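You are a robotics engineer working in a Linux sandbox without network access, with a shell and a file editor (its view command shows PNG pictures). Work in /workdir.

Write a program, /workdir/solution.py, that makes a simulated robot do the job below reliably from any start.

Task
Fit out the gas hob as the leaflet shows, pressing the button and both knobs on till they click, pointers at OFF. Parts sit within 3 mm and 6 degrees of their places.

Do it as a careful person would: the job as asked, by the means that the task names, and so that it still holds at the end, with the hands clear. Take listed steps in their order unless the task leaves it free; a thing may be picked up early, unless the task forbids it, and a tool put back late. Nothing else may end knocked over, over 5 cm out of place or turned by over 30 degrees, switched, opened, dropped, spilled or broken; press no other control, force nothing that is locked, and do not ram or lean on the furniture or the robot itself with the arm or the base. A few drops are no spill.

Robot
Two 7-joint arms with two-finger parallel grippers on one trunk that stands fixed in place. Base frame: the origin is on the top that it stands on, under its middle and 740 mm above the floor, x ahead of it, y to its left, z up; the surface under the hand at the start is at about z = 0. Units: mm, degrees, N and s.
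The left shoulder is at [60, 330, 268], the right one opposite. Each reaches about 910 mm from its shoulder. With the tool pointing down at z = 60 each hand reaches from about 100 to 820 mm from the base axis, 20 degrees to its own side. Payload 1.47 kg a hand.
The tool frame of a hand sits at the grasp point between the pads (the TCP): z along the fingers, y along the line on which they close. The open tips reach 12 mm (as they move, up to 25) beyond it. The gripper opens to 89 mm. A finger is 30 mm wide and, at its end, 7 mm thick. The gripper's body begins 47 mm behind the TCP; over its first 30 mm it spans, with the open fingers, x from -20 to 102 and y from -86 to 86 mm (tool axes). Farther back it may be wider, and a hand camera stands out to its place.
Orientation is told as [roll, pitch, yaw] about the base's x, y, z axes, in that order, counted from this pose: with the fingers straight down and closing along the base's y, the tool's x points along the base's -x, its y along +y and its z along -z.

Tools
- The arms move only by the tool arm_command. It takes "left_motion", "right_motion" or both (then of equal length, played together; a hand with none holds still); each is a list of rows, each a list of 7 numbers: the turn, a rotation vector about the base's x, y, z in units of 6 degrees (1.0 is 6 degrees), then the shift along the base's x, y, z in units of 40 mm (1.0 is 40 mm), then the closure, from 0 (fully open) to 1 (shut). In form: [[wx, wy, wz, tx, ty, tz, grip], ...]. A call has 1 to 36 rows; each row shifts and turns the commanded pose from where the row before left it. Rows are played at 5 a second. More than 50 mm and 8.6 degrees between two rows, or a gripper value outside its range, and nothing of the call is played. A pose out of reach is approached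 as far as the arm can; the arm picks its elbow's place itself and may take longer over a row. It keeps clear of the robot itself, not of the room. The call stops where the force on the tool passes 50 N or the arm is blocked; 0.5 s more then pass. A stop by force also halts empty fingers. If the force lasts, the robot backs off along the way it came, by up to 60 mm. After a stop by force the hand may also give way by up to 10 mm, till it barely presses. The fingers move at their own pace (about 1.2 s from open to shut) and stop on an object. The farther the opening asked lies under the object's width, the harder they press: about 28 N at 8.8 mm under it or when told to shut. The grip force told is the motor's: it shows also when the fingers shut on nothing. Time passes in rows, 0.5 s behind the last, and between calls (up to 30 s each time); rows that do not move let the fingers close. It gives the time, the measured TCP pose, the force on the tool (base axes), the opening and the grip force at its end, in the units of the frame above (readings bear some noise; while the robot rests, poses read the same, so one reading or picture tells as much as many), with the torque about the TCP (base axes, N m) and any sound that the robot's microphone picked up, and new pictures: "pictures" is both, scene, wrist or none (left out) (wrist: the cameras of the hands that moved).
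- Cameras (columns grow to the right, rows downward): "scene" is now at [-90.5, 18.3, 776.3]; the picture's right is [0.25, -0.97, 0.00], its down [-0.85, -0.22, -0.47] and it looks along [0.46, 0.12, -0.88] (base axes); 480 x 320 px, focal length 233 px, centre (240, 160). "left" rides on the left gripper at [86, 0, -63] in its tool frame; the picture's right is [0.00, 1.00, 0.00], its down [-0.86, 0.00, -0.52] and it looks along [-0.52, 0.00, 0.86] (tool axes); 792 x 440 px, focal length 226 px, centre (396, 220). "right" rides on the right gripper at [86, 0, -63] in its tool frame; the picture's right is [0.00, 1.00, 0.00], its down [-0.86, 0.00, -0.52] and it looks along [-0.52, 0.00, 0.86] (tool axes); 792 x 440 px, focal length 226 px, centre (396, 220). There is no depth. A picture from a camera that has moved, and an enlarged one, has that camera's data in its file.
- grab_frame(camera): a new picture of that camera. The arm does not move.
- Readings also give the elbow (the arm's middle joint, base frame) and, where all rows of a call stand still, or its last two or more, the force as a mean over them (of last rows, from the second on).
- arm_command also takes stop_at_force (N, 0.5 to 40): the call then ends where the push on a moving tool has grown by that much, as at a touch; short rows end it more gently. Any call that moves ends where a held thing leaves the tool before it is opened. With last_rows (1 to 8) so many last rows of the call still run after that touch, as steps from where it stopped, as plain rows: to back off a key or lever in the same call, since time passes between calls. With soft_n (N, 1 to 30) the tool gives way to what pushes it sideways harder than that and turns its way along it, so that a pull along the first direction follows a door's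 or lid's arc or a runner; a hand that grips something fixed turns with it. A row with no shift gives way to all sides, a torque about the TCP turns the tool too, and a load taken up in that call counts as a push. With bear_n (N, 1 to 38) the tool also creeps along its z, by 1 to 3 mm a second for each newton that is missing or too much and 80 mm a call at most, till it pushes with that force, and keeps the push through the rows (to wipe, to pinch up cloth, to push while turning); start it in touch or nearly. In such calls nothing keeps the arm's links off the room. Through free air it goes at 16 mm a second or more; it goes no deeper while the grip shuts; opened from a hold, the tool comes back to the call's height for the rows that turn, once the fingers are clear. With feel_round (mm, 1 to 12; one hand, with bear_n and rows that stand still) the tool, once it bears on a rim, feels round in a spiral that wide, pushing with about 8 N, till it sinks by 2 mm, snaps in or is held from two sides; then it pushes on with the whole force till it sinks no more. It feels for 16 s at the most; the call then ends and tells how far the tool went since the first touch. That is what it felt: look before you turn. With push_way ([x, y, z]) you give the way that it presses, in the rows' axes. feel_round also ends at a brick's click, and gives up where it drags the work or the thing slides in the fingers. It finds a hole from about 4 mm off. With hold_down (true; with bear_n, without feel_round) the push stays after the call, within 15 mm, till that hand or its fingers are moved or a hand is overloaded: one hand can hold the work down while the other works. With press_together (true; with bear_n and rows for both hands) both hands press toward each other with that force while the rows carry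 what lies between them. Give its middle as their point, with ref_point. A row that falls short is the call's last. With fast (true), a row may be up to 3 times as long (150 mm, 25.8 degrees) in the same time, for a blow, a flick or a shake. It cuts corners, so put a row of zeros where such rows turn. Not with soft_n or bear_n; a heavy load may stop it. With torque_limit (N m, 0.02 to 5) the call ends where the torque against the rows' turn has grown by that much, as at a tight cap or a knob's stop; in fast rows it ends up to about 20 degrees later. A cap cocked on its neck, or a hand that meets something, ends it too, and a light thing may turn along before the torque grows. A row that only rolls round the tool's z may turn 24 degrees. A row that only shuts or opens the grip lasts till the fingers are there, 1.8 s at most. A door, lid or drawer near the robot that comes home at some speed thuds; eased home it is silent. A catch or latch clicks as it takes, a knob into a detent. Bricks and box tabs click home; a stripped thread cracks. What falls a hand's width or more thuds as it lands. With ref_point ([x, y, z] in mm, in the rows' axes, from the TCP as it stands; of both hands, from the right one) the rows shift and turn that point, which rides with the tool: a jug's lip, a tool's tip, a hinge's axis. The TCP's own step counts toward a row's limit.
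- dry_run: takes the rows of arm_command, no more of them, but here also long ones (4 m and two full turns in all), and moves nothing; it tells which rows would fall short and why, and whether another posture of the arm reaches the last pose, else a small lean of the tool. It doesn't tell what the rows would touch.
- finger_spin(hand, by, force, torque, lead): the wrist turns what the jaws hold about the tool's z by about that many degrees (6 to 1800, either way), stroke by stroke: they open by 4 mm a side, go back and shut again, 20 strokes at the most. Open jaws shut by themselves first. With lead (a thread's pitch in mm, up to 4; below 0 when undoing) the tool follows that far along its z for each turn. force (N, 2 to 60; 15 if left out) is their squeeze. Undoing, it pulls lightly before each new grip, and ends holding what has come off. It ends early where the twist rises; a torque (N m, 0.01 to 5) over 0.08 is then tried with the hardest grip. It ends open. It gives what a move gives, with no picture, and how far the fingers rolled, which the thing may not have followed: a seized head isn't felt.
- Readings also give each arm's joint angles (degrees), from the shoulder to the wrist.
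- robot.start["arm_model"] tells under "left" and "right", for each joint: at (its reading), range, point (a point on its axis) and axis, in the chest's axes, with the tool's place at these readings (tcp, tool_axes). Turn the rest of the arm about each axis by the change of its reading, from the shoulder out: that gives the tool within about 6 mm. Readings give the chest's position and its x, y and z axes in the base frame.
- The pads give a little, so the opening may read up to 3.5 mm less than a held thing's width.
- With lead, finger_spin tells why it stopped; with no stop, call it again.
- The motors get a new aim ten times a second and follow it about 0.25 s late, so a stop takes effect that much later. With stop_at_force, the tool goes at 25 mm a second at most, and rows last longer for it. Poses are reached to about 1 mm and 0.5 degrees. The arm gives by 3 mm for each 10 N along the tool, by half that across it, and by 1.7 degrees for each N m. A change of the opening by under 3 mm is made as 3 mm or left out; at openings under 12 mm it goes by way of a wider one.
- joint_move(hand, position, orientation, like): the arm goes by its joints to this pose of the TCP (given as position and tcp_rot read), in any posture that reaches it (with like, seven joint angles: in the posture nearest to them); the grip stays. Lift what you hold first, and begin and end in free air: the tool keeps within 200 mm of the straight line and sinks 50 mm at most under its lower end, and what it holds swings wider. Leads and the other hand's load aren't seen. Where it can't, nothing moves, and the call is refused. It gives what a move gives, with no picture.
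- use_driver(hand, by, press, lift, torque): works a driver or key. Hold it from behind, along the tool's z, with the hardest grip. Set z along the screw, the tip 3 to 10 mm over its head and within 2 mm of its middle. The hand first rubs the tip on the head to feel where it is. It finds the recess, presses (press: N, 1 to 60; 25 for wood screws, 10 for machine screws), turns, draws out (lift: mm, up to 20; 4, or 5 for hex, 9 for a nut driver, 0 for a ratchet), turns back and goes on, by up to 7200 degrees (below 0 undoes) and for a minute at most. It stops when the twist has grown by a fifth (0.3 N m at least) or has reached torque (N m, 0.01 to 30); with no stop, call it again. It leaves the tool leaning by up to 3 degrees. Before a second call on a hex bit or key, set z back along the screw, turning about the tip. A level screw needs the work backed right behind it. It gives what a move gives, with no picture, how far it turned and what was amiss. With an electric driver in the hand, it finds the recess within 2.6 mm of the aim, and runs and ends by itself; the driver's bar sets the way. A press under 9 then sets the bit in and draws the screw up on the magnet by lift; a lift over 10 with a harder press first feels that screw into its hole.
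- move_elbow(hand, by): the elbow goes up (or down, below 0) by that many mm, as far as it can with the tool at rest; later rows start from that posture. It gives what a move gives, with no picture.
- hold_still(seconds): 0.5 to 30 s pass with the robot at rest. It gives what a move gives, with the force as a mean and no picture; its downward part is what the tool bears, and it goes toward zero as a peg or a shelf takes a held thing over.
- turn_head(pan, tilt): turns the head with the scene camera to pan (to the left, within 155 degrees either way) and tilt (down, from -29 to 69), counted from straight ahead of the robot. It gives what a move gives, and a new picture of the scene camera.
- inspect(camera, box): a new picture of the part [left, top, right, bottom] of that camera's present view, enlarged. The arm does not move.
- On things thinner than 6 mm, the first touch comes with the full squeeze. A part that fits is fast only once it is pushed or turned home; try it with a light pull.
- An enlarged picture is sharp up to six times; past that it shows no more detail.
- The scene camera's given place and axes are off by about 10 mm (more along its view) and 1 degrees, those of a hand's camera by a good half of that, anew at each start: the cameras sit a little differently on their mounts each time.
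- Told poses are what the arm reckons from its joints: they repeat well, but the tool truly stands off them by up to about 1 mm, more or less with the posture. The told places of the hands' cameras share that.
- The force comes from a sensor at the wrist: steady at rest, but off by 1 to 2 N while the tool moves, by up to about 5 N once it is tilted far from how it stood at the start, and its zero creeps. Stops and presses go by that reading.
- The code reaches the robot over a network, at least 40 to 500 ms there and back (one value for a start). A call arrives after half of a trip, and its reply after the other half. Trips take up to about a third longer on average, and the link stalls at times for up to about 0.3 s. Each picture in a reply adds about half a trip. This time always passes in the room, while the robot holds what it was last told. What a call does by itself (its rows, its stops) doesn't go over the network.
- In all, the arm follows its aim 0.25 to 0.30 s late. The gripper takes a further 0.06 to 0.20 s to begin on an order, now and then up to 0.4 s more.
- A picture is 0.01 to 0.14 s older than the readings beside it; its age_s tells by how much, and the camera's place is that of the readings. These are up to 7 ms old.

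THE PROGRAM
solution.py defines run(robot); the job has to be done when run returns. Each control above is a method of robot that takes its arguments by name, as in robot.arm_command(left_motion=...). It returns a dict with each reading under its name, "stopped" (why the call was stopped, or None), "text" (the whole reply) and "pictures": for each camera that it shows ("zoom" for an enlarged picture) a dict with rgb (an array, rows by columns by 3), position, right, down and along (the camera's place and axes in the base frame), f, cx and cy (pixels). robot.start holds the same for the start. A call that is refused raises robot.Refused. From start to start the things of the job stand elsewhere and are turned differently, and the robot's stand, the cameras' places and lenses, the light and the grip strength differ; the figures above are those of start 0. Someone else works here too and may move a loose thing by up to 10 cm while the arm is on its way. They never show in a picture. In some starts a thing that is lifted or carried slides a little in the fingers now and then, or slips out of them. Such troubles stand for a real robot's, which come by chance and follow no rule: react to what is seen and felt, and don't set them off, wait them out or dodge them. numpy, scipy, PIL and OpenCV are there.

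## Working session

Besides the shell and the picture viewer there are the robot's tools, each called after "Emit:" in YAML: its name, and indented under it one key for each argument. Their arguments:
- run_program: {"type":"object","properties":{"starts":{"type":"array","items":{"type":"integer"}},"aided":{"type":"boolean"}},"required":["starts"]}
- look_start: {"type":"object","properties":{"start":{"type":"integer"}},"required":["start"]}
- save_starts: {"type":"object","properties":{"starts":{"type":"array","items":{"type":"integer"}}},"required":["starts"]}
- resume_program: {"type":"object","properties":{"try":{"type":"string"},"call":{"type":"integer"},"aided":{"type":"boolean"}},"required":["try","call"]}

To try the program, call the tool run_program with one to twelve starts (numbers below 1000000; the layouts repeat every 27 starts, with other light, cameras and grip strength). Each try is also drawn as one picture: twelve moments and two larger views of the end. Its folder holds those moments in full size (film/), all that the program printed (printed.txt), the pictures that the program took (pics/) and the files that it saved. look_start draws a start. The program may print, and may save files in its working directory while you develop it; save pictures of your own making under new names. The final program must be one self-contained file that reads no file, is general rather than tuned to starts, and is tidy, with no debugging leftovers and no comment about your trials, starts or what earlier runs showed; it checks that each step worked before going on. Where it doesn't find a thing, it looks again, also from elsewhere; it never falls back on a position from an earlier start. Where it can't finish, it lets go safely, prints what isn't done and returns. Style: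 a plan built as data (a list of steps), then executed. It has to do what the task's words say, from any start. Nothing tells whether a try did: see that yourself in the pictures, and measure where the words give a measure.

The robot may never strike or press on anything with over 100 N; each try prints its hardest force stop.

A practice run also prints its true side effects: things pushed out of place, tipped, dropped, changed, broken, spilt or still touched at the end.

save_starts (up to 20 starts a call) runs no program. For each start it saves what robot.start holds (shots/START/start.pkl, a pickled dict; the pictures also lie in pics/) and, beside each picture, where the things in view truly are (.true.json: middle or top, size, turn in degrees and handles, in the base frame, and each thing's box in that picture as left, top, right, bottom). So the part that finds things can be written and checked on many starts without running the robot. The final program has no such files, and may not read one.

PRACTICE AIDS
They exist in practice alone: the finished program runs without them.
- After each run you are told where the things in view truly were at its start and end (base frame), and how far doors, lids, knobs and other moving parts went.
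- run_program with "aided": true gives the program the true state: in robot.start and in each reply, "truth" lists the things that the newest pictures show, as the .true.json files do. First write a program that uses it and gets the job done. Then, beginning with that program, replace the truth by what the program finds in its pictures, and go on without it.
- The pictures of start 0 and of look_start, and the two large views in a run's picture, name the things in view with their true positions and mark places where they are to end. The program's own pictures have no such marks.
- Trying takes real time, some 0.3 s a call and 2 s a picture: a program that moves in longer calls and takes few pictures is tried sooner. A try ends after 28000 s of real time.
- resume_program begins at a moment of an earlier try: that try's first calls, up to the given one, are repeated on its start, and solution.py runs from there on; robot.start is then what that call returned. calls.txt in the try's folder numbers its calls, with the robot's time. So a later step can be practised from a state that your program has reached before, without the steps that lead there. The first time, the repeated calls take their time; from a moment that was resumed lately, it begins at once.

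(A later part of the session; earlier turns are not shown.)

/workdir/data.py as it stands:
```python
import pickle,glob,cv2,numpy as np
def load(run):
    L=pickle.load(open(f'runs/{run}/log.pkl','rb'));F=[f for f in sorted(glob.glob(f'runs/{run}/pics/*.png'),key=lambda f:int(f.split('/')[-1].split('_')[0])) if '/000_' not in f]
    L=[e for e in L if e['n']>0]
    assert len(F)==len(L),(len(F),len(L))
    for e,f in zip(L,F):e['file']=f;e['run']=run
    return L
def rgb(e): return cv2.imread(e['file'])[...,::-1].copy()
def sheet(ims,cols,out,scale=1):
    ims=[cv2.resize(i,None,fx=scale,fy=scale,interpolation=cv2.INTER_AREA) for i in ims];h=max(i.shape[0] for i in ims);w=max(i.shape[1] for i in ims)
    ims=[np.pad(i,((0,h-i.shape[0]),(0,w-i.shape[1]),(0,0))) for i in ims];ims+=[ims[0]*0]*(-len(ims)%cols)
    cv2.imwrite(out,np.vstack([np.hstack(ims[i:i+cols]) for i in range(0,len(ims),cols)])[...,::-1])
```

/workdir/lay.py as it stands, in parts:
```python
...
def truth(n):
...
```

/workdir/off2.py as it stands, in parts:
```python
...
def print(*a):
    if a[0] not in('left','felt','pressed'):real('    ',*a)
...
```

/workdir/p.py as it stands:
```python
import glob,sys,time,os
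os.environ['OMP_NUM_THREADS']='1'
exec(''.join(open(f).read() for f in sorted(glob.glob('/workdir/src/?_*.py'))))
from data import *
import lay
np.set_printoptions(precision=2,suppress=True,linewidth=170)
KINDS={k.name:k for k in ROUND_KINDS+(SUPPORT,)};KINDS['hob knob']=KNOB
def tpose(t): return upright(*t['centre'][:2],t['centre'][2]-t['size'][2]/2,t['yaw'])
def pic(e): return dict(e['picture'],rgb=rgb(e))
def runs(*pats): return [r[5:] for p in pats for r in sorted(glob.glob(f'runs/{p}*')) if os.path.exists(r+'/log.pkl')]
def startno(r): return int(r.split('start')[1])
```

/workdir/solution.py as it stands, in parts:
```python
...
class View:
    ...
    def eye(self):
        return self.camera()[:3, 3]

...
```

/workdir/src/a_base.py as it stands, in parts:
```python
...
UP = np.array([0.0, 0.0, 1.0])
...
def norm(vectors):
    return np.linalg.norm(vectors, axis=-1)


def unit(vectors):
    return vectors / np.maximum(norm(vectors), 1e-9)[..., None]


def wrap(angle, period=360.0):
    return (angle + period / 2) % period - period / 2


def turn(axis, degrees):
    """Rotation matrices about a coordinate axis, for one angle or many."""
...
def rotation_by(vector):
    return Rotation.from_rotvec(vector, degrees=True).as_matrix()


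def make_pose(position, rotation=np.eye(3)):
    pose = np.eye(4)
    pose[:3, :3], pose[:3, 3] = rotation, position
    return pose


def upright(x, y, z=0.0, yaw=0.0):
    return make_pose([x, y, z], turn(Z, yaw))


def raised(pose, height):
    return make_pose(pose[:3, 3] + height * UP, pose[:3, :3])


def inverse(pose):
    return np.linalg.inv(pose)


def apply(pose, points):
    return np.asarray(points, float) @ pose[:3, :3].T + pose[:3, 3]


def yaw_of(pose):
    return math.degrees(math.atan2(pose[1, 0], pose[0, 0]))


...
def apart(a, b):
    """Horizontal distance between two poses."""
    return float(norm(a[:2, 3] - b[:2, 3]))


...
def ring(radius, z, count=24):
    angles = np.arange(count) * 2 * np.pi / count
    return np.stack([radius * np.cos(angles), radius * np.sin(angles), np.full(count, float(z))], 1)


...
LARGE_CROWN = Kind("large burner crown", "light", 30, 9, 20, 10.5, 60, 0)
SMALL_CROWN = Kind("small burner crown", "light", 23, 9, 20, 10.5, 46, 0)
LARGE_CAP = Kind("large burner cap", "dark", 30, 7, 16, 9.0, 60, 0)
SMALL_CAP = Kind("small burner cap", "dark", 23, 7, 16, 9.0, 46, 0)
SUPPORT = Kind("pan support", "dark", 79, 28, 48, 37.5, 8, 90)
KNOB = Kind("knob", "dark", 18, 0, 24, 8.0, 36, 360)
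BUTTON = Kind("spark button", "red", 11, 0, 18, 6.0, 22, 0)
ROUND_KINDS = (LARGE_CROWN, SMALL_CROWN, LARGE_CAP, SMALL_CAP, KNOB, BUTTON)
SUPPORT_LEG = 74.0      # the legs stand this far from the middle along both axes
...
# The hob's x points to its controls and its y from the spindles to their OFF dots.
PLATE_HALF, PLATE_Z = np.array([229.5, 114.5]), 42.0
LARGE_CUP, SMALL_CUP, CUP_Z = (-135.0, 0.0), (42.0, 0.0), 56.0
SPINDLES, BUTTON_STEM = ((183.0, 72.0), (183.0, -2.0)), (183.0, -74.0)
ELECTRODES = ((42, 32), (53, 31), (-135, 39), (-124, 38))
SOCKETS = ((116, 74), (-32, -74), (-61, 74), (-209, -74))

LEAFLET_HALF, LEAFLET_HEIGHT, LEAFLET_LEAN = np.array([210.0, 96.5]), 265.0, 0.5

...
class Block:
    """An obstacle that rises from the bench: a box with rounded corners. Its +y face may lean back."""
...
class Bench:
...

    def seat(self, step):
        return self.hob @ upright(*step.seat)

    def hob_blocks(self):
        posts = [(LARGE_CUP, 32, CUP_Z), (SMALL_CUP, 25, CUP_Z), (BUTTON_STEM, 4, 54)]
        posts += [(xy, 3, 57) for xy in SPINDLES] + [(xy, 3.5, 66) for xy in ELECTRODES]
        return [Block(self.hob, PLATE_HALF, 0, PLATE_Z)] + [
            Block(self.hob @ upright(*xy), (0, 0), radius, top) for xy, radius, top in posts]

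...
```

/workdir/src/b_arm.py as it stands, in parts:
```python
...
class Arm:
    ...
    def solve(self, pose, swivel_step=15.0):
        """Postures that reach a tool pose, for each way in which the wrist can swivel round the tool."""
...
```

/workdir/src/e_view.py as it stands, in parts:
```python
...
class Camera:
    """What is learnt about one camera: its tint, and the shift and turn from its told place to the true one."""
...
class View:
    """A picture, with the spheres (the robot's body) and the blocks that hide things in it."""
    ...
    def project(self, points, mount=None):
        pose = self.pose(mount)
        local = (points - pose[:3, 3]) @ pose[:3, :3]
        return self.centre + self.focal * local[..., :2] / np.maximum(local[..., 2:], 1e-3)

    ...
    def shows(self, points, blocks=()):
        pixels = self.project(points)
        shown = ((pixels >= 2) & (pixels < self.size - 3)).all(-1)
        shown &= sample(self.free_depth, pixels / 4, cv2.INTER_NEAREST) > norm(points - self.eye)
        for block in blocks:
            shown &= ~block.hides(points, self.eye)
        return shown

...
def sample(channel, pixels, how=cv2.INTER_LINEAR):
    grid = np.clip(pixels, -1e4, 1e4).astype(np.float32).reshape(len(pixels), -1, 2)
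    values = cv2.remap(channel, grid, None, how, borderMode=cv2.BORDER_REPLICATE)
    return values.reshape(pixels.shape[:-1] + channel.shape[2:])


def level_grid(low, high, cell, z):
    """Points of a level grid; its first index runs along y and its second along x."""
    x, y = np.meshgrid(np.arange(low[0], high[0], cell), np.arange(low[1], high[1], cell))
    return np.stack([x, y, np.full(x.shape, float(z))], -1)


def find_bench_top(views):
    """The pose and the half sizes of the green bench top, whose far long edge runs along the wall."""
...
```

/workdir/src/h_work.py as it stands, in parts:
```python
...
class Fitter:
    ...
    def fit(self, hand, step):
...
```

```bash
cd /workdir && cat > src/f_find.py <<'EOF'
# ----------------------------------------------------------------------------------------------------
# Finding things in pictures

# Mixes of the colours in which the ground is brighter than a thing of that colour.
CONTRASTS = {"steel": 7 * GREEN, "light": 3 * GREEN - 1.5 * GREY, "dark": 3 * GREEN + 1.5 * GREY,
             "red": -1.5 * RED}
MOUNT_ERROR = np.array([5.0, 5.0, 5.0, 0.6, 0.6, 0.6])
FAINTEST_EDGE = 0.22


def box(x, y, z):
    return np.array(list(itertools.product(x, y, z)), float)


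def lathed(*profile):
    return np.vstack([ring(radius, z, 48) for radius, z in profile])


def circle(centre, radius, z):
    return ring(radius, z, int(np.clip(2 * radius, 10, 48))) + [*centre, 0]


@dataclass
class Shape:
    """How a thing looks: the corners of its convex solids, and closed lines that are marked on it."""
    colour: str
    solids: list
    marks: tuple = ()
    spacing: float = 3.0

    def edges(self, eye):
        """Points on the edges seen from `eye`, the edges' directions there, and which are on marks."""
        def flat(points):
            return (points[:, :2] - eye[:2]) / np.maximum(eye[2] - points[:, 2:], 1)

        hulls = [solid[cv2.convexHull(flat(solid).astype(np.float32), returnPoints=False).ravel()]
                 for solid in self.solids]
        loops = hulls + list(self.marks)
        starts, spans = np.vstack(loops), np.vstack([np.roll(loop, -1, 0) - loop for loop in loops])
        counts = np.maximum(np.round(norm(spans) / self.spacing), 1).astype(int)
        side = np.repeat(np.arange(len(counts)), counts)
        shares = (np.arange(len(side)) - (np.cumsum(counts) - counts)[side] + 0.5) / counts[side]
        points = starts[side] + shares[:, None] * spans[side]
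        owner = np.repeat(np.arange(len(loops)), [len(loop) for loop in loops])[side]
        keep, marked = np.ones(len(points), bool), owner >= len(hulls)
        for index, corners in enumerate(map(flat, hulls)):
            outward = unit(np.roll(corners, -1, 0) - corners) @ [[0, -1], [1, 0]]
            beyond = (flat(points) @ outward.T - (corners * outward).sum(1)).max(1)
            keep &= marked | (owner == index) | (beyond * (eye[2] - points[:, 2]) > 1)
        return points[keep], unit(spans[side])[keep], marked[keep]

    def stencil(self, yaw, cell, band):
        """Weights that give 1 on a map where the shape is 1 and the ground round it is 0."""
        plans = [solid @ turn(Z, yaw)[:2].T / cell for solid in self.solids]
        reach, pen = math.ceil(band / cell), cv2.getStructuringElement
        half = math.ceil(np.abs(np.vstack(plans)).max()) + reach + 1
        body = np.zeros((2 * half + 1,) * 2, np.uint8)
        for plan in plans:
            cv2.fillConvexPoly(body, cv2.convexHull(((plan + half) * 16).astype(np.int32)), 1, shift=4)
        pen = pen(cv2.MORPH_ELLIPSE, (2 * reach + 1,) * 2)
        inner, outer = body - cv2.erode(body, pen), cv2.dilate(body, pen) - body
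        return (inner / inner.sum() - outer / outer.sum()).astype(np.float32)


def support_solids():
    quarter = [box((69, 79), (-79, 79), (28, 38)), box((26, 79), (-4, 4), (38, 48)),
               lathed((4, 0), (4, 28))[::4] + [SUPPORT_LEG, SUPPORT_LEG, 0]]
    return [solid @ turn(Z, angle).T for solid in quarter for angle in (0, 90, 180, 270)]


def hob_marks():
    cups = [circle(LARGE_CUP, radius, CUP_Z) for radius in (21.5, 31.75)]
    cups += [circle(SMALL_CUP, radius, CUP_Z) for radius in (15.4, 24.75)]
    return (cups + [circle(xy, radius, 47.3) for xy in SOCKETS for radius in (5.9, 8.8)]
            + [circle(xy, 2.6, PLATE_Z) for xy in OFF_DOTS])


def leaflet_solid():
    (length, depth), ridge = LEAFLET_HALF, LEAFLET_HALF[1] - LEAFLET_LEAN * LEAFLET_HEIGHT
    return np.vstack([box((-length, length), (-depth, depth), [0]),
                      box((-length, length), [ridge], [LEAFLET_HEIGHT])])


POINTER = np.array([(-1.5, 3, 24), (1.5, 3, 24), (1.5, 16, 24), (-1.5, 16, 24)], float)
HOB_SHAPE = Shape("steel", [box(*np.outer(PLATE_HALF, (-1, 1)), (40, PLATE_Z)),
                            box(*np.outer(PLATE_HALF - 15, (-1, 1)), (0, 40))], hob_marks(), 6.0)
LEAFLET_SHAPE = Shape("light", [leaflet_solid()], spacing=10.0)
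SHAPES = {SUPPORT: Shape("dark", support_solids(), spacing=5.0),
          KNOB: Shape("dark", [lathed((18, 0), (17.7, 22), (15.7, 24))]),
          BUTTON: Shape("red", [lathed((11, 0), (10.8, 16), (8.8, 18))])}
SHAPES |= {kind: Shape("light", [lathed((kind.radius - 0.5, 19.5))], [circle((0, 0), kind.radius - 15, 19)])
           for kind in (LARGE_CROWN, SMALL_CROWN)}
SHAPES |= {kind: Shape("dark", [lathed((kind.radius, 7), (kind.radius, 14.5), (kind.radius - 1.5, 16))])
           for kind in (LARGE_CAP, SMALL_CAP)}


@dataclass
class Match:
    """Where a picture shows the edges of a shape."""
    view: View
    points: np.ndarray      # in the shape's frame
    pixels: np.ndarray
    normals: np.ndarray
    looked_for: int         # how many edge points are in sight
    in_all: int

    def misses(self, pose, mount=None):
        return ((self.view.project(apply(pose, self.points), mount) - self.pixels) * self.normals).sum(1)


def match_edges(view, shape, pose, reach, blocks=()):
    """Looks for each edge of the shape within `reach` mm of where the pose puts it."""
    points, ways, marked = shape.edges(apply(inverse(pose), view.eye))
    in_all, shown = len(points), view.shows(apply(pose, points), blocks)
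    shown &= ~marked | (view.scale(apply(pose, points)) * shape.spacing > 2.5)
    if shown.sum() < 6:
        return None
    points, ways, marked = points[shown], ways[shown], marked[shown]
    pixels = view.project(apply(pose, points))
    normals = unit(view.project(apply(pose, points + 0.1 * ways)) - pixels) @ [[0, 1], [-1, 0]]
    spans = np.maximum(reach * view.scale(apply(pose, points)), 1.5)
    steps = np.linspace(-1, 1, 2 * int(np.clip(2 * np.median(spans), 4, 24)) + 1)
    probes = pixels[:, None] + (spans[:, None] * steps)[..., None] * normals[:, None]
    inner, outer = (sample(view.colours, probes + side * normals[:, None]) for side in (-1, 1))
    change = (outer - inner) / ((outer + inner) @ GREY / 2).mean(1)[:, None, None]
    strength = np.where(marked[:, None], 2.5 * np.abs(change @ GREY), change @ CONTRASTS[shape.colour])
    best = np.argmax(strength * (1 - 0.4 * steps ** 2), 1)
    at = np.clip(best, 1, len(steps) - 2)
    before, peak, after = (strength[np.arange(len(at)), at + i] for i in (-1, 0, 1))
    finer = np.clip((before - after) / (2 * np.minimum(before - 2 * peak + after, -1e-6)), -1, 1)
    pixels += (spans * (steps[at] + finer * (steps[1] - steps[0])))[:, None] * normals
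    found = (best == at) & (peak > FAINTEST_EDGE)
    return Match(view, points[found], pixels[found], normals[found], len(points), in_all)


@dataclass
class Fit:
    pose: np.ndarray
    agreement: float = 0.0      # the share of the edges in sight that were found in their place
    in_sight: float = 0.0       # the share of the edges in sight, in the best picture


def fit_shape(views, shape, pose, leeway, reaches, blocks=(), pivot=None, cameras=()):
    """Moves a pose until the shape's edges lie on those in the pictures.

    `leeway` is the likely shift and turn along the axes of `pivot`, by default the shape's own.
    The mounts of the given cameras are corrected along with the pose.
    """
    pivot = pose if pivot is None else pivot
    held_at, scales = inverse(pivot) @ pose, np.concatenate([leeway] + [MOUNT_ERROR] * len(cameras))
    state = np.concatenate([np.zeros(6)] + [camera.mount / MOUNT_ERROR for camera in cameras])
    free = np.flatnonzero(scales)

    def unpack(state):
        change, *mounts = (state * scales).reshape(-1, 6)
        return pivot @ make_pose(change[:3], rotation_by(change[3:])) @ held_at, dict(zip(cameras, mounts))

    def misses(state):
        pose, mounts = unpack(state)
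        return np.concatenate([match.misses(pose, mounts.get(match.view.camera)) for match in matches])

    for reach in reaches:
        matches = list(filter(None, (match_edges(view, shape, pose, reach, blocks) for view in views)))
        if sum(len(match.points) for match in matches) < 6:
            return Fit(pose)
        scale = np.concatenate([match.view.scale(apply(pose, match.points)) for match in matches])
        errors, step = misses(state), np.zeros(len(free))
        slopes = np.stack([misses(state + 0.01 * nudge) - errors for nudge in np.eye(len(state))[free]], 1) / 0.01
        for width in np.array([1, 0.5, 0.3, 0.2, 0.15]) * reach:
            left = errors + slopes @ step
            weights = 1 / (1 + (left / np.maximum(width * scale, 0.4)) ** 2) ** 2 / (1 + (0.7 * scale) ** 2)
            normal = (slopes.T * weights) @ slopes + np.eye(len(free))
            step = -np.linalg.solve(normal, slopes.T @ (weights * errors) + state[free])
        state[free] += step
        pose, mounts = unpack(state)
        for camera, mount in mounts.items():
            camera.mount = mount
    agreeing = np.abs(errors + slopes @ step) < np.maximum(0.8, 0.8 * scale)
    return Fit(pose, agreeing.sum() / sum(match.looked_for for match in matches),
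               max(match.looked_for / match.in_all for match in matches))


def solid_map(views, grid, bench, blocks=()):
    """For each point of a level grid: 0.5 where a thing is seen, -0.5 where the bench is, 0 where neither."""
    total, weight = np.zeros(grid.shape[:2]), np.full(grid.shape[:2], 1e-4)
    for view in views:
        share = view.shows(grid, blocks) * (view.scale(grid) * unit(view.eye - grid)[..., 2]) ** 2
        total, weight = total + share * (0.5 - view.at(view.bench, grid)), weight + share
    return (total / weight * bench.holds(grid)).astype(np.float32)


def likely_places(solid, grid, shape, yaws, band, least):
    """Upright poses at which the shape stands out in such a map, the clearest first."""
    cell = norm(grid[0, 1] - grid[0, 0])
    scores = np.array([cv2.filter2D(solid, -1, shape.stencil(yaw, cell, band), borderType=cv2.BORDER_CONSTANT)
                       for yaw in yaws])
    best = scores.max(0)
    peaks = np.argwhere((best > least) & (best == cv2.dilate(best, np.ones((9, 9)))))
    return [upright(*grid[i, j, :2], 0, yaws[np.argmax(scores[:, i, j])])
            for i, j in sorted(peaks, key=lambda peak: -best[tuple(peak)])]


def bench_grid(bench, cell, z, around=None, reach=0.0):
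    corners = apply(bench.top, box(*np.outer(bench.top_half, (-1, 1)), [0]))[:, :2]
    low, high = corners.min(0), corners.max(0)
    return level_grid(*((low, high) if around is None else (around[:2] - reach, around[:2] + reach)), cell, z)


ON_BENCH = np.array([15.0, 15.0, 0, 0, 0, 5.0])


def find_hob(views, bench):
    """The hob's rough pose, or None. Its cups and sockets tell which end is which."""
    grid = bench_grid(bench, 6, PLATE_Z)
    places = likely_places(solid_map(views, grid, bench), grid, HOB_SHAPE, range(0, 180, 3), 24, 0.45)
    return places[0] if places else None


def find_leaflet(views, bench):
    """The pose of the leaflet, which stands with its back to the wall, or None."""
    grid, blocks = bench_grid(bench, 6, 0), bench.hob_blocks()[:1]
    yaws = yaw_of(bench.top) + np.arange(-45, 46, 3)
    places = likely_places(solid_map(views, grid, bench, blocks), grid, LEAFLET_SHAPE, yaws, 24, 0.2)
    fits = [fit_shape(views, LEAFLET_SHAPE, place, 2 * ON_BENCH, (40, 25, 12, 6, 4), blocks) for place in places[:4]]
    return max(fits, key=lambda fit: fit.agreement, default=None)


EOF
python3 - <<'EOF'
s=open('/workdir/src/a_base.py').read()
s=s.replace("ELECTRODES = ","OFF_DOTS = ((183.2, 99.4), (183.2, 25.3))\nELECTRODES = ",1)
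s=s.replace('''    def seat(self, step):''','''    def holds(self, points):
        """Whether the points are over the bench top."""
        return (np.abs(apply(inverse(self.top), points)[..., :2]) < self.top_half).all(-1)

    def seat(self, step):''',1)
open('/workdir/src/a_base.py','w').write(s)
EOF
cat >> p.py <<'EOF'
import pickle,json
def cams(r,L):
    C={}
    for k in('scene','left','right'):
        f=f'runs/{r}/pics/000_{k}.png'
        C[k]=Camera(dict(rgb=cv2.imread(f)[...,::-1])) if os.path.exists(f) else Camera(pic(next(e for e in L if e['camera']==k)))
    return C
def mk(e,C,extra=None):
    return View(pic(e),C[e['camera']],e['body'] if extra is None else np.vstack([e['body'],extra]))
def truths(r,name): return [tpose(t) for t in lay.truth(startno(r)) if t['name']==name]
def dp(a,b,period=360): return np.r_[a[:2,3]-b[:2,3],wrap(yaw_of(a)-yaw_of(b),period)]
def draw(view,items,k=2,reach=1.5,box=None):
    im=cv2.resize(np.clip(255*((view.colours-8).clip(0)/255)**.7,0,255).astype('u1'),None,fx=k,fy=k,interpolation=cv2.INTER_CUBIC)
    for shape,pose in items:
        P=shape.edges(apply(inverse(pose),view.eye))[0];W=apply(pose,P);S=view.shows(W)
        m=match_edges(view,shape,pose,reach)
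        for u,s in zip(view.project(W),S):
            if np.abs(u).max()<3000:cv2.circle(im,tuple(((u+.5)*k-.5).round().astype(int)),1,(255,0,0) if s else (0,0,255),-1)
        for u in (m.pixels if m else []):cv2.circle(im,tuple(((u+.5)*k-.5).round().astype(int)),1,(255,255,0),-1)
    return im
EOF
cat > x.py <<'EOF'
from p import *
ims=[]
for r in runs('020','017'):
    L=load(r);C=cams(r,L);b=Bench();t0=time.time()
    b.top,b.top_half=find_bench_top([mk(e,C) for e in L[:3]])
    if len(L)<5:print(r,b.top_half);continue
    V=[mk(e,C) for e in L if e['by'][1]=='spin' and e['by'][2]=='survey'];t1=time.time()
    H=truths(r,'gas hob')[0];h=find_hob(V,b);t2=time.time()
    b.hob=h
    lf=find_leaflet(V,b);LT=truths(r,'gas hob leaflet')[0]@upright(0,0,0,180)
    print(r,b.top_half.round(),len(V),dp(h,H,180),lf and (dp(lf.pose,LT),round(lf.agreement,2)),np.round([t1-t0,t2-t1,time.time()-t2],1))
    g=bench_grid(b,6,42);ims.append(np.dstack([((solid_map(V,g,b)+.5)*255).astype('u1')]*3))
sheet(ims,6,'v/a.png')
EOF
ls runs/020_start2701/pics | head -5; python3 x.py
```

```text
000_left.json
000_left.png
000_right.json
000_right.png
000_scene.json
020_start10804 [828. 439.] 6 [-2.25 -3.56  0.  ] (array([-0.16, -0.57, -1.24]), np.float64(0.23)) [0.5 0.3 0.4]
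020_start13505 [792. 433.] 6 [ 1.19 -1.41  0.  ] (array([-1.14, -4.64, -0.18]), np.float64(0.25)) [0.4 0.2 0.3]
020_start16206 [776. 422.] 6 [ 1.61 -0.54  0.  ] (array([ 8.41,  1.47, -0.05]), np.float64(0.35)) [0.4 0.3 0.4]
020_start18907 [814.31 428.28]
020_start21608 [805. 430.] 6 [ 1. -3.  0.] (array([ 2.12, -4.89,  2.3 ]), np.float64(0.13)) [0.4 0.2 0.3]
020_start24309 [796. 440.] 6 [-1.14  2.28 -1.  ] (array([2.71, 2.61, 0.19]), np.float64(0.21)) [0.4 0.3 0.4]
020_start2701 [794. 424.] 6 [1.36 4.02 2.  ] (array([ 3.44, -1.88,  3.03]), np.float64(0.15)) [0.5 0.2 0.3]
020_start5402 [802. 429.] 6 [-2.31  2.53 -1.  ] (array([-4.92, 10.87,  0.2 ]), np.float64(0.19)) [0.5 0.3 0.4]
020_start8103 [800. 450.] 6 [-0. -3. -1.] (array([ 1.98, -1.05,  0.83]), np.float64(0.24)) [0.5 0.2 0.3]
017_start0 [807. 428.] 6 [ 3.16 -0.69 -1.  ] (array([-1.46,  2.31,  0.79]), np.float64(0.26)) [0.4 0.2 0.3]
017_start11 [798. 435.] 6 [ 2.73  3.86 -1.  ] (array([ 3.79,  2.83, -0.39]), np.float64(0.24)) [0.4 0.3 0.4]
017_start6 [816. 428.] 6 [ 3.07 -0.33  0.  ] (array([-3.09, -5.02,  0.31]), np.float64(0.29)) [0.5 0.3 0.4]
017_start7 [795. 414.] 6 [-6.68  1.37  1.  ] (array([ 1.84, -2.31, -0.9 ]), np.float64(0.26)) [0.4 0.3 0.4]
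```

View /workdir/v/a.png

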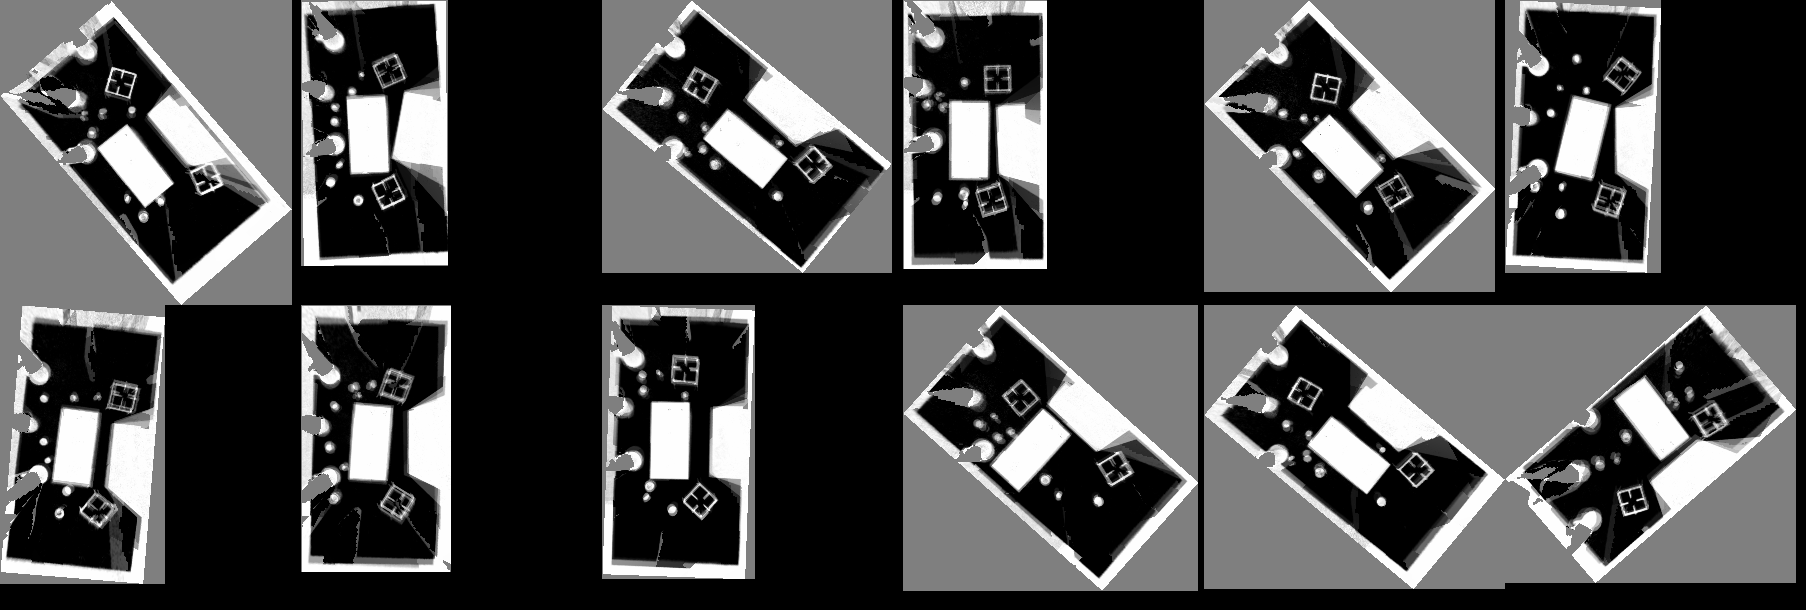

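```bash
cd /workdir && cat > x.py <<'EOF'
from p import *
ims=[];CAL={}
for r in runs('020','017'):
    L=load(r);C=cams(r,L);b=Bench()
    if len(L)<5:continue
    b.top,b.top_half=find_bench_top([mk(e,C) for e in L[:3]])
    V=[mk(e,C) for e in L if e['by'][2]=='survey' and e['camera']!='scene'];t1=time.time()
    H=truths(r,'gas hob')[0];h=find_hob(V[:6],b);cs=[C['left'],C['right']]
    f=fit_shape(V,HOB_SHAPE,h,ON_BENCH,(16,10,6,4),cameras=cs)
    fs=[fit_shape(V,HOB_SHAPE,f.pose@upright(0,0,0,a),ON_BENCH,(2,)) for a in(0,180)]
    f=max(fs,key=lambda f:f.agreement)
    f=fit_shape(V,HOB_SHAPE,f.pose,ON_BENCH,(2.5,1.5,1.5),cameras=cs);b.hob=f.pose
    t2=time.time()
    lf=find_leaflet(V[:6],b);LT=truths(r,'gas hob leaflet')[0]@upright(0,0,0,180);b.leaflet=lf.pose
    print(r[4:],len(V),dp(f.pose,H),np.round([x.agreement for x in fs+[f]],2),cs[0].mount,cs[1].mount,dp(lf.pose,LT),round(lf.agreement,2),round(t2-t1,1))
    CAL[r]=dict(mounts={k:c.mount for k,c in C.items()},hob=b.hob,leaflet=b.leaflet,top=b.top,top_half=b.top_half)
    if len(ims)<4:ims+=[draw(V[6],[(HOB_SHAPE,f.pose)])[:600,300:1250],draw(V[0],[(HOB_SHAPE,f.pose),(LEAFLET_SHAPE,lf.pose)],1.2,6)]
pickle.dump(CAL,open('v/cal.pkl','wb'))
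sheet(ims,2,'v/a.png')
EOF
python3 x.py
```

```text
start10804 14 [-0.52  0.18  0.5 ] [0.37 0.75 0.79] [ 4.65  2.98 -4.14 -0.17  0.05 -0.2 ] [-1.39 -2.78 -3.13 -0.13  0.02  0.26] [ 0.79  0.59 -0.07] 0.45 0.6
start13505 14 [-0.4  -0.25  0.55] [0.39 0.77 0.8 ] [3.73 0.06 0.95 0.41 0.04 0.17] [-2.45 -4.65 -6.14  0.71  0.43 -0.6 ] [ 0.28 -0.5  -0.47] 0.54 0.5
start16206 14 [-0.28 -0.11  0.65] [0.34 0.68 0.71] [ 0.58 -4.19  8.9  -0.51 -0.42  0.15] [-1.94  0.53  5.46 -0.55 -0.26  0.1 ] [ 1.16 -1.11 -0.3 ] 0.44 0.7
start21608 14 [ 0.43 -0.44  0.53] [0.37 0.78 0.81] [ 3.92 -3.41  2.58  0.22  0.56  0.18] [-5.36  2.7  -3.01  0.24 -0.16 -0.42] [0.38 0.12 0.31] 0.53 0.4
start24309 14 [-0.16 -0.19 -0.1 ] [0.38 0.79 0.82] [5.3  1.29 6.53 0.03 0.43 0.43] [ 3.37 -1.94 10.56 -0.12 -0.38 -0.1 ] [ 0.61 -0.81 -0.19] 0.57 0.6
start2701 14 [0.65 0.28 0.23] [0.37 0.79 0.82] [ 0.17 -1.72  4.23  0.53 -0.5   0.41] [-1.18 -7.09 -5.39  0.54  0.16  0.41] [ 2.42 -0.57 -0.4 ] 0.46 0.4
start5402 14 [ 0.12 -0.12  0.2 ] [0.37 0.77 0.8 ] [  4.95  -3.29 -10.71  -0.08  -0.38   0.32] [-10.06  -5.24 -10.32   0.38   0.02   0.1 ] [ 3.03  0.53 -0.15] 0.46 0.5
start8103 14 [ 0.41 -1.29  0.28] [0.36 0.76 0.79] [-0.13  3.46 -1.25 -0.36 -0.4  -0.49] [ 2.78 -1.14 -5.8   0.85  0.14  0.33] [ 2.63 -1.09  0.37] 0.47 0.5
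start0 14 [-0.18  0.21 -0.21] [0.38 0.78 0.81] [-1.53 -1.02  1.67 -0.22  0.38  0.58] [-0.87  1.48  7.07  0.02  0.49  0.31] [1.93 0.58 0.44] 0.54 0.5
start11 14 [ 0.1  -1.18 -0.49] [0.37 0.76 0.79] [-0.02 -1.86 -4.51  0.48 -0.47 -0.49] [-4.73  0.42  6.87  0.12 -0.18 -0.14] [ 1.27 -2.49 -0.39] 0.48 0.6
start6 14 [-0.53 -0.08  0.53] [0.39 0.8  0.82] [-0.85 -3.5  -3.37 -0.13  0.16 -0.79] [ -2.79  -1.56 -14.06  -0.06  -0.08  -0.18] [ 1.2  -0.97 -0.38] 0.51 0.6
start7 12 [ 0.14  0.24 -0.38] [0.79 0.4  0.81] [  4.94   5.16 -10.11  -0.08  -0.19  -0.45] [-3.11  1.89  3.94 -0.5  -0.24 -0.41] [ 0.47  2.57 -0.36] 0.58 0.6
```

View /workdir/v/a.png

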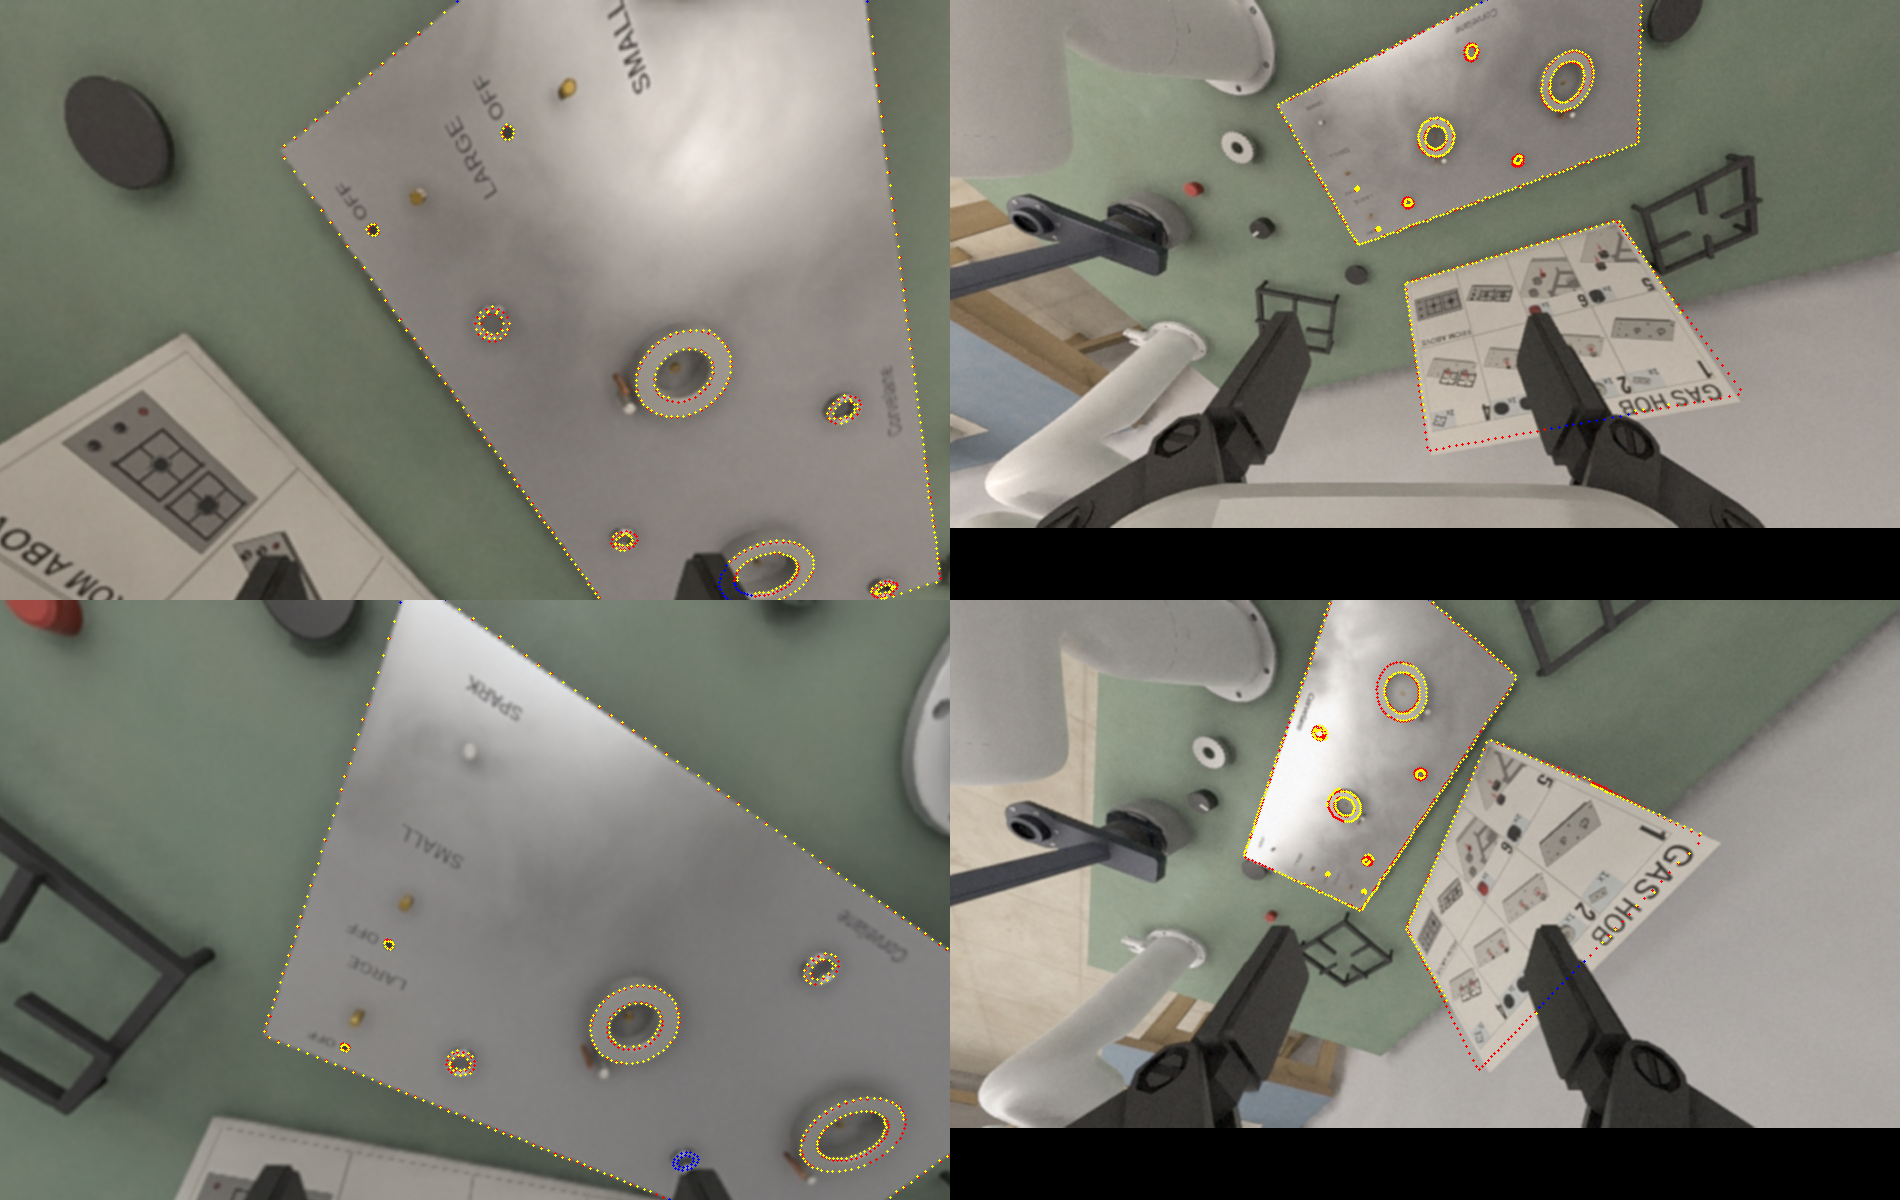

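```bash
cd /workdir && cat >> p.py <<'EOF'
CAL=pickle.load(open('v/cal.pkl','rb')) if os.path.exists('v/cal.pkl') else {}
def setup(r):
    L=load(r);C=cams(r,L);c=CAL[r]
    for k in C:C[k].mount=c['mounts'][k]
    return L,C,Bench(c['top'],c['top_half'],c['hob'],c['leaflet'])
def robust(A,y,s=.4):
    w=np.ones(len(y))
    for _ in range(8):
        x=np.linalg.solve((A.T*w)@A+1e-3*np.eye(A.shape[1]),A.T@(w*y));w=1/(1+((y-A@x)/s)**2)**2
    return x,np.median(np.abs(y-A@x)),len(y)
def slopes(m,pose,dirs):
    e=m.misses(pose);W=apply(pose,m.points)
    return e,np.stack([((m.view.project(W+.1*(d@pose[:3,:3].T))-m.view.project(W))*m.normals).sum(1)/.1 for d in dirs],1)
EOF
cat > x.py <<'EOF'
from p import *
F=[(LARGE_CUP,21.5,56),(LARGE_CUP,31.75,56),(SMALL_CUP,15.4,56),(SMALL_CUP,24.75,56)]+[(s,r,47.3) for s in SOCKETS for r in(5.9,8.8)]+[(d,2.6,42) for d in OFF_DOTS]+[(s,2.8,56) for s in SPINDLES]+[(BUTTON_STEM,2.8,53)]
D={i:[] for i in range(len(F)+8)}
far=lathed((1,0))+[5000,0,0]
for r in CAL:
    L,C,b=setup(r)
    for e in L:
        if e['by'][1]!='hob_views':continue
        v=mk(e,C)
        for i,(c,rad,z) in enumerate(F):
            m=match_edges(v,Shape('steel',[far],[circle(c,rad,z)],6),b.hob,1.5)
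            if m and len(m.points):
                R=unit((m.points-[*c,0])*[1,1,0]);er,A=slopes(m,b.hob,[np.eye(3)[0],np.eye(3)[1],UP,R]);D[i].append((A,-er))
        m=match_edges(v,Shape('steel',HOB_SHAPE.solids,(),6),b.hob,2)
        if not m:continue
        P=m.points;k=len(F)
        for lo in(0,1):
            for ax in(0,1):
                for sg in(1,-1):
                    s=((P[:,2]<1) if lo else (P[:,2]>39))&(np.abs(P[:,ax]*sg-PLATE_HALF[ax]+15*lo)<.01)
                    er,A=slopes(m,b.hob,[np.eye(3)[ax]*sg,UP]);D[k].append((A[s],-er[s]));k+=1
for i,d in D.items():
    print(F[i] if i<len(F) else i-len(F),*robust(np.vstack([a for a,y in d]),np.concatenate([y for a,y in d])))
EOF
python3 x.py
```

```text
((-135.0, 0.0), 21.5, 56) [ 0.03 -0.15 -0.93 -0.43] 0.29661180030978285 2375
((-135.0, 0.0), 31.75, 56) [-0.03 -0.11 -0.3   0.15] 0.2826222198119318 2514
((42.0, 0.0), 15.4, 56) [-0.07 -0.25 -0.31 -0.49] 0.4291673498601509 2153
((42.0, 0.0), 24.75, 56) [-0.16 -0.06 -0.38  0.05] 0.2852134950021813 3461
((116, 74), 5.9, 47.3) [ 0.07 -0.36 -1.1   0.34] 0.3530557536882034 828
((116, 74), 8.8, 47.3) [ 0.1  -0.06 -0.84  0.25] 0.45400188964288624 1054
((-32, -74), 5.9, 47.3) [ 0.53 -0.21  0.52  0.21] 0.3731546446763909 596
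((-32, -74), 8.8, 47.3) [-0.08  0.42 -0.62 -0.42] 0.5141462712380317 776
((-61, 74), 5.9, 47.3) [ 0.12 -0.35 -0.23  0.03] 0.36655641617287804 590
((-61, 74), 8.8, 47.3) [ 0.04 -0.01 -0.36  0.2 ] 0.42842475594459084 720
((-209, -74), 5.9, 47.3) [ 0.46 -0.17  0.55 -0.24] 0.3195366849945368 471
((-209, -74), 8.8, 47.3) [-0.62  0.07 -1.34 -0.58] 0.45093448900687494 603
((183.2, 99.4), 2.6, 42) [-0.16 -0.14  0.81 -0.09] 0.23917540247509847 690
((183.2, 25.3), 2.6, 42) [-0.24 -0.01  0.81 -0.05] 0.22987496624913 787
((183.0, 72.0), 2.8, 56) [-0.09  0.24 -0.8   0.15] 0.43669114179602975 648
((183.0, -2.0), 2.8, 56) [-0.22 -0.04 -0.35  0.28] 0.4611932537963388 750
((183.0, -74.0), 2.8, 53) [ 0.02 -0.42 -1.13 -0.11] 0.40041403303425893 549
0 [ 0.09 -0.29] 0.3417611385281837 2398
1 [-0.08  0.11] 0.2514484369733845 1733
2 [ 0.28 -0.31] 0.2818753895244801 4590
3 [ 0.08 -0.14] 0.25272849207001424 4225
4 [0. 0.] nan 0
5 [0. 0.] nan 0
6 [0. 0.] nan 0
7 [0. 0.] nan 0
numpy/_core/fromnumeric.py:3860: RuntimeWarning: Mean of empty slice.
  return _methods._mean(a, axis=axis, dtype=dtype,
numpy/_core/_methods.py:144: RuntimeWarning: invalid value encountered in scalar divide
  ret = ret.dtype.type(ret / rcount)
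```

```bash
cd /workdir && python3 - <<'EOF'
s=open('/workdir/src/a_base.py').read()
s=s.replace("np.array([229.5, 114.5])","np.array([229.5, 114.7])").replace("265.0, 0.5","268.0, 0.48")
open('/workdir/src/a_base.py','w').write(s)
s=open('/workdir/src/f_find.py').read()
s=s.replace("2.6, PLATE_Z)","2.55, PLATE_Z + 0.7)")
s+='''def best_views(views, point, blocks, count=3):
    """The pictures that show a point, the closest first."""
    showing = [view for view in views if view.shows(point + ring(12, 0, 4), blocks).mean() > 0.6]
    return sorted(showing, key=lambda view: -view.scale(point) * unit(view.eye - point)[2])[:count]


def top_colour(views, kind, pose):
    """The shade, the redness and the likeness to the bench of a part's top."""
    if kind is SUPPORT:
        points = np.vstack([box(np.arange(-60, 61, 15), (-74, 74), [36]) @ turn(Z, a).T for a in (0, 90)])
    else:
        points = ring(kind.radius - 7, kind.height)
    points = apply(pose, points)
    found = [np.c_[view.at(view.shade, points), np.log(view.at(view.colours, points)) @ RED,
                   view.at(view.bench, points)][view.shows(points)] for view in views]
    return np.median(np.vstack(found), 0)


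'''
open('/workdir/src/f_find.py','w').write(s)
EOF
cat > x.py <<'EOF'
from p import *
R=[]
for r in CAL:
    L,C,b=setup(r);T=[t for t in lay.truth(startno(r)) if t['name'] in KINDS]
    V=[mk(e,C) for e in L if e['by'][2]=='survey' and e['camera']!='scene'];t0=time.time()
    blocks=[b.hob_blocks()[0],Block(b.leaflet,LEAFLET_HALF,0,LEAFLET_HEIGHT,LEAFLET_LEAN)];seen=set()
    for z,kinds in((34,[SUPPORT]),(14,ROUND_KINDS)):
        g=bench_grid(b,4,z);S=solid_map(V,g,b,blocks)
        for k in kinds:
            for pl in likely_places(S,g,SHAPES[k],range(0,90,4) if k is SUPPORT else [0],8,.3)[:12]:
                vs=best_views(V,raised(pl,z)[:3,3],blocks)
                if not vs:continue
                f=fit_shape(vs,SHAPES[k],pl,ON_BENCH*[1,1,0,0,0,k is SUPPORT],(7,4,2),blocks)
                t=min(T,key=lambda t:apart(tpose(t),f.pose));d=apart(tpose(t),f.pose);ok=KINDS[t['name']] is k and d<6
                if ok:seen.add(id(t))
                R.append((k.name,ok,t['name'] if d<15 else '-',round(f.agreement,2),round(f.in_sight,2),top_colour(vs,k,f.pose),round(d,1),r,f.pose[:2,3].round(),round(float(vs[0].scale(pl[:3,3])),2)))
    print(r,round(time.time()-t0,1),'missed',[(t['name'],t['centre']) for t in T if id(t) not in seen])
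for k in SHAPES:
    G=[x for x in R if x[0]==k.name and x[1]];print(k.name,len(G),'agree',np.percentile([x[3] for x in G],[0,10,50,100]),'d',np.percentile([x[6] for x in G],[50,100]),'col',np.min([x[5] for x in G],0),np.max([x[5] for x in G],0))
    for x in sorted([x for x in R if x[0]==k.name and not x[1]],key=lambda x:-x[3])[:4]:print('    ',*x[2:])
EOF
python3 x.py 2>&1 | grep -v Warn
```

```text
020_start10804 3.6 missed []
020_start13505 1.9 missed []
020_start16206 3.2 missed []
020_start21608 1.8 missed []
020_start24309 3.4 missed []
020_start2701 2.0 missed []
020_start5402 2.2 missed []
020_start8103 2.0 missed []
017_start0 2.1 missed []
017_start11 3.3 missed []
017_start6 3.4 missed []
017_start7 3.0 missed []
pan support 24 agree [0.74 0.86 0.91 0.98] d [1.2 3.8] col [ 0.48 -0.04  0.  ] [0.54 0.1  0.01]
knob 24 agree [0.79 0.82 0.96 1.  ] d [1.05 2.5 ] col [ 0.46 -0.03  0.  ] [0.9  0.11 0.  ]
     small burner cap 0.51 1.0 [0.48 0.09 0.  ] 4.8 017_start7 [ 722. -497.] 0.55
     small burner cap 0.47 1.0 [ 0.69 -0.04  0.  ] 6.6 020_start2701 [ 299. -371.] 0.48
     small burner cap 0.46 1.0 [0.49 0.01 0.  ] 1.5 020_start21608 [267. -39.] 0.67
     small burner cap 0.46 1.0 [0.52 0.04 0.  ] 5.0 017_start0 [ 117. -197.] 0.56
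spark button 12 agree [0.89 0.89 0.95 1.  ] d [1.2 2.6] col [0.87 0.58 0.  ] [1.11 1.04 0.  ]
     hob knob 0.0 0.0 [0.53 0.1  0.  ] 12.6 020_start10804 [321. 636.] 0.59
     hob knob 0.0 0.0 [0.72 0.11 0.  ] 10.6 020_start10804 [161.  72.] 0.6
     hob knob 0.0 0.0 [0.25 0.09 0.  ] 14.3 020_start10804 [333. 612.] 0.62
     - 0.0 0.0 [0.38 0.08 0.  ] 15.0 020_start10804 [177.  92.] 0.63
large burner crown 10 agree [0.75 0.8  0.94 0.99] d [0.95 1.9 ] col [1.45 0.02 0.  ] [1.86 0.11 0.  ]
     - 0.99 0.62 [1.48 0.06 0.  ] 208.2 020_start8103 [100. 459.] 0.38
     - 0.98 0.62 [1.56 0.   0.  ] 166.0 020_start2701 [ 51. 440.] 0.34
     large burner cap 0.32 0.62 [0.47 0.02 0.  ] 6.2 017_start11 [790. 640.] 0.4
     large burner cap 0.31 0.62 [0.47 0.09 0.  ] 3.6 020_start10804 [546. 641.] 0.64
small burner crown 12 agree [0.91 0.92 1.   1.  ] d [0.8 3.2] col [ 1.61 -0.02  0.  ] [1.89 0.09 0.  ]
     small burner cap 0.42 0.75 [0.76 0.02 0.  ] 1.8 020_start13505 [174.  -6.] 0.75
     small burner cap 0.35 0.75 [0.49 0.01 0.  ] 3.6 020_start21608 [266. -36.] 0.67
     small burner cap 0.35 0.75 [0.66 0.   0.  ] 3.3 020_start24309 [96. 64.] 0.55
     - 0.35 0.52 [1.57 0.03 0.  ] 309.7 017_start6 [  38. -295.] 0.29
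large burner cap 12 agree [0.8  0.9  0.99 1.  ] d [1.35 3.7 ] col [ 0.44 -0.02  0.  ] [0.53 0.1  0.01]
     small burner cap 0.41 1.0 [ 0.73 -0.07  0.07] 7.7 020_start2701 [ 306. -374.] 0.49
     small burner cap 0.38 1.0 [0.5  0.04 0.26] 7.9 017_start7 [ 728. -494.] 0.55
     small burner cap 0.33 1.0 [0.65 0.03 0.13] 7.7 020_start5402 [  90. -164.] 0.56
     large burner crown 0.32 1.0 [0.9  0.04 0.34] 9.6 020_start13505 [216. 665.] 0.36
small burner cap 12 agree [0.8  0.84 0.96 1.  ] d [0.8 2.2] col [ 0.48 -0.03  0.  ] [0.91 0.09 0.  ]
     hob knob 0.54 1.0 [ 0.5 -0.   0. ] 4.0 017_start0 [151. 571.] 0.39
     hob knob 0.45 1.0 [0.47 0.08 0.  ] 1.5 020_start10804 [166.  81.] 0.62
     hob knob 0.44 1.0 [0.51 0.02 0.03] 5.8 020_start13505 [ 87. 455.] 0.41
     large burner cap 0.44 1.0 [ 0.52 -0.02  0.  ] 7.0 020_start2701 [218. 610.] 0.33
```

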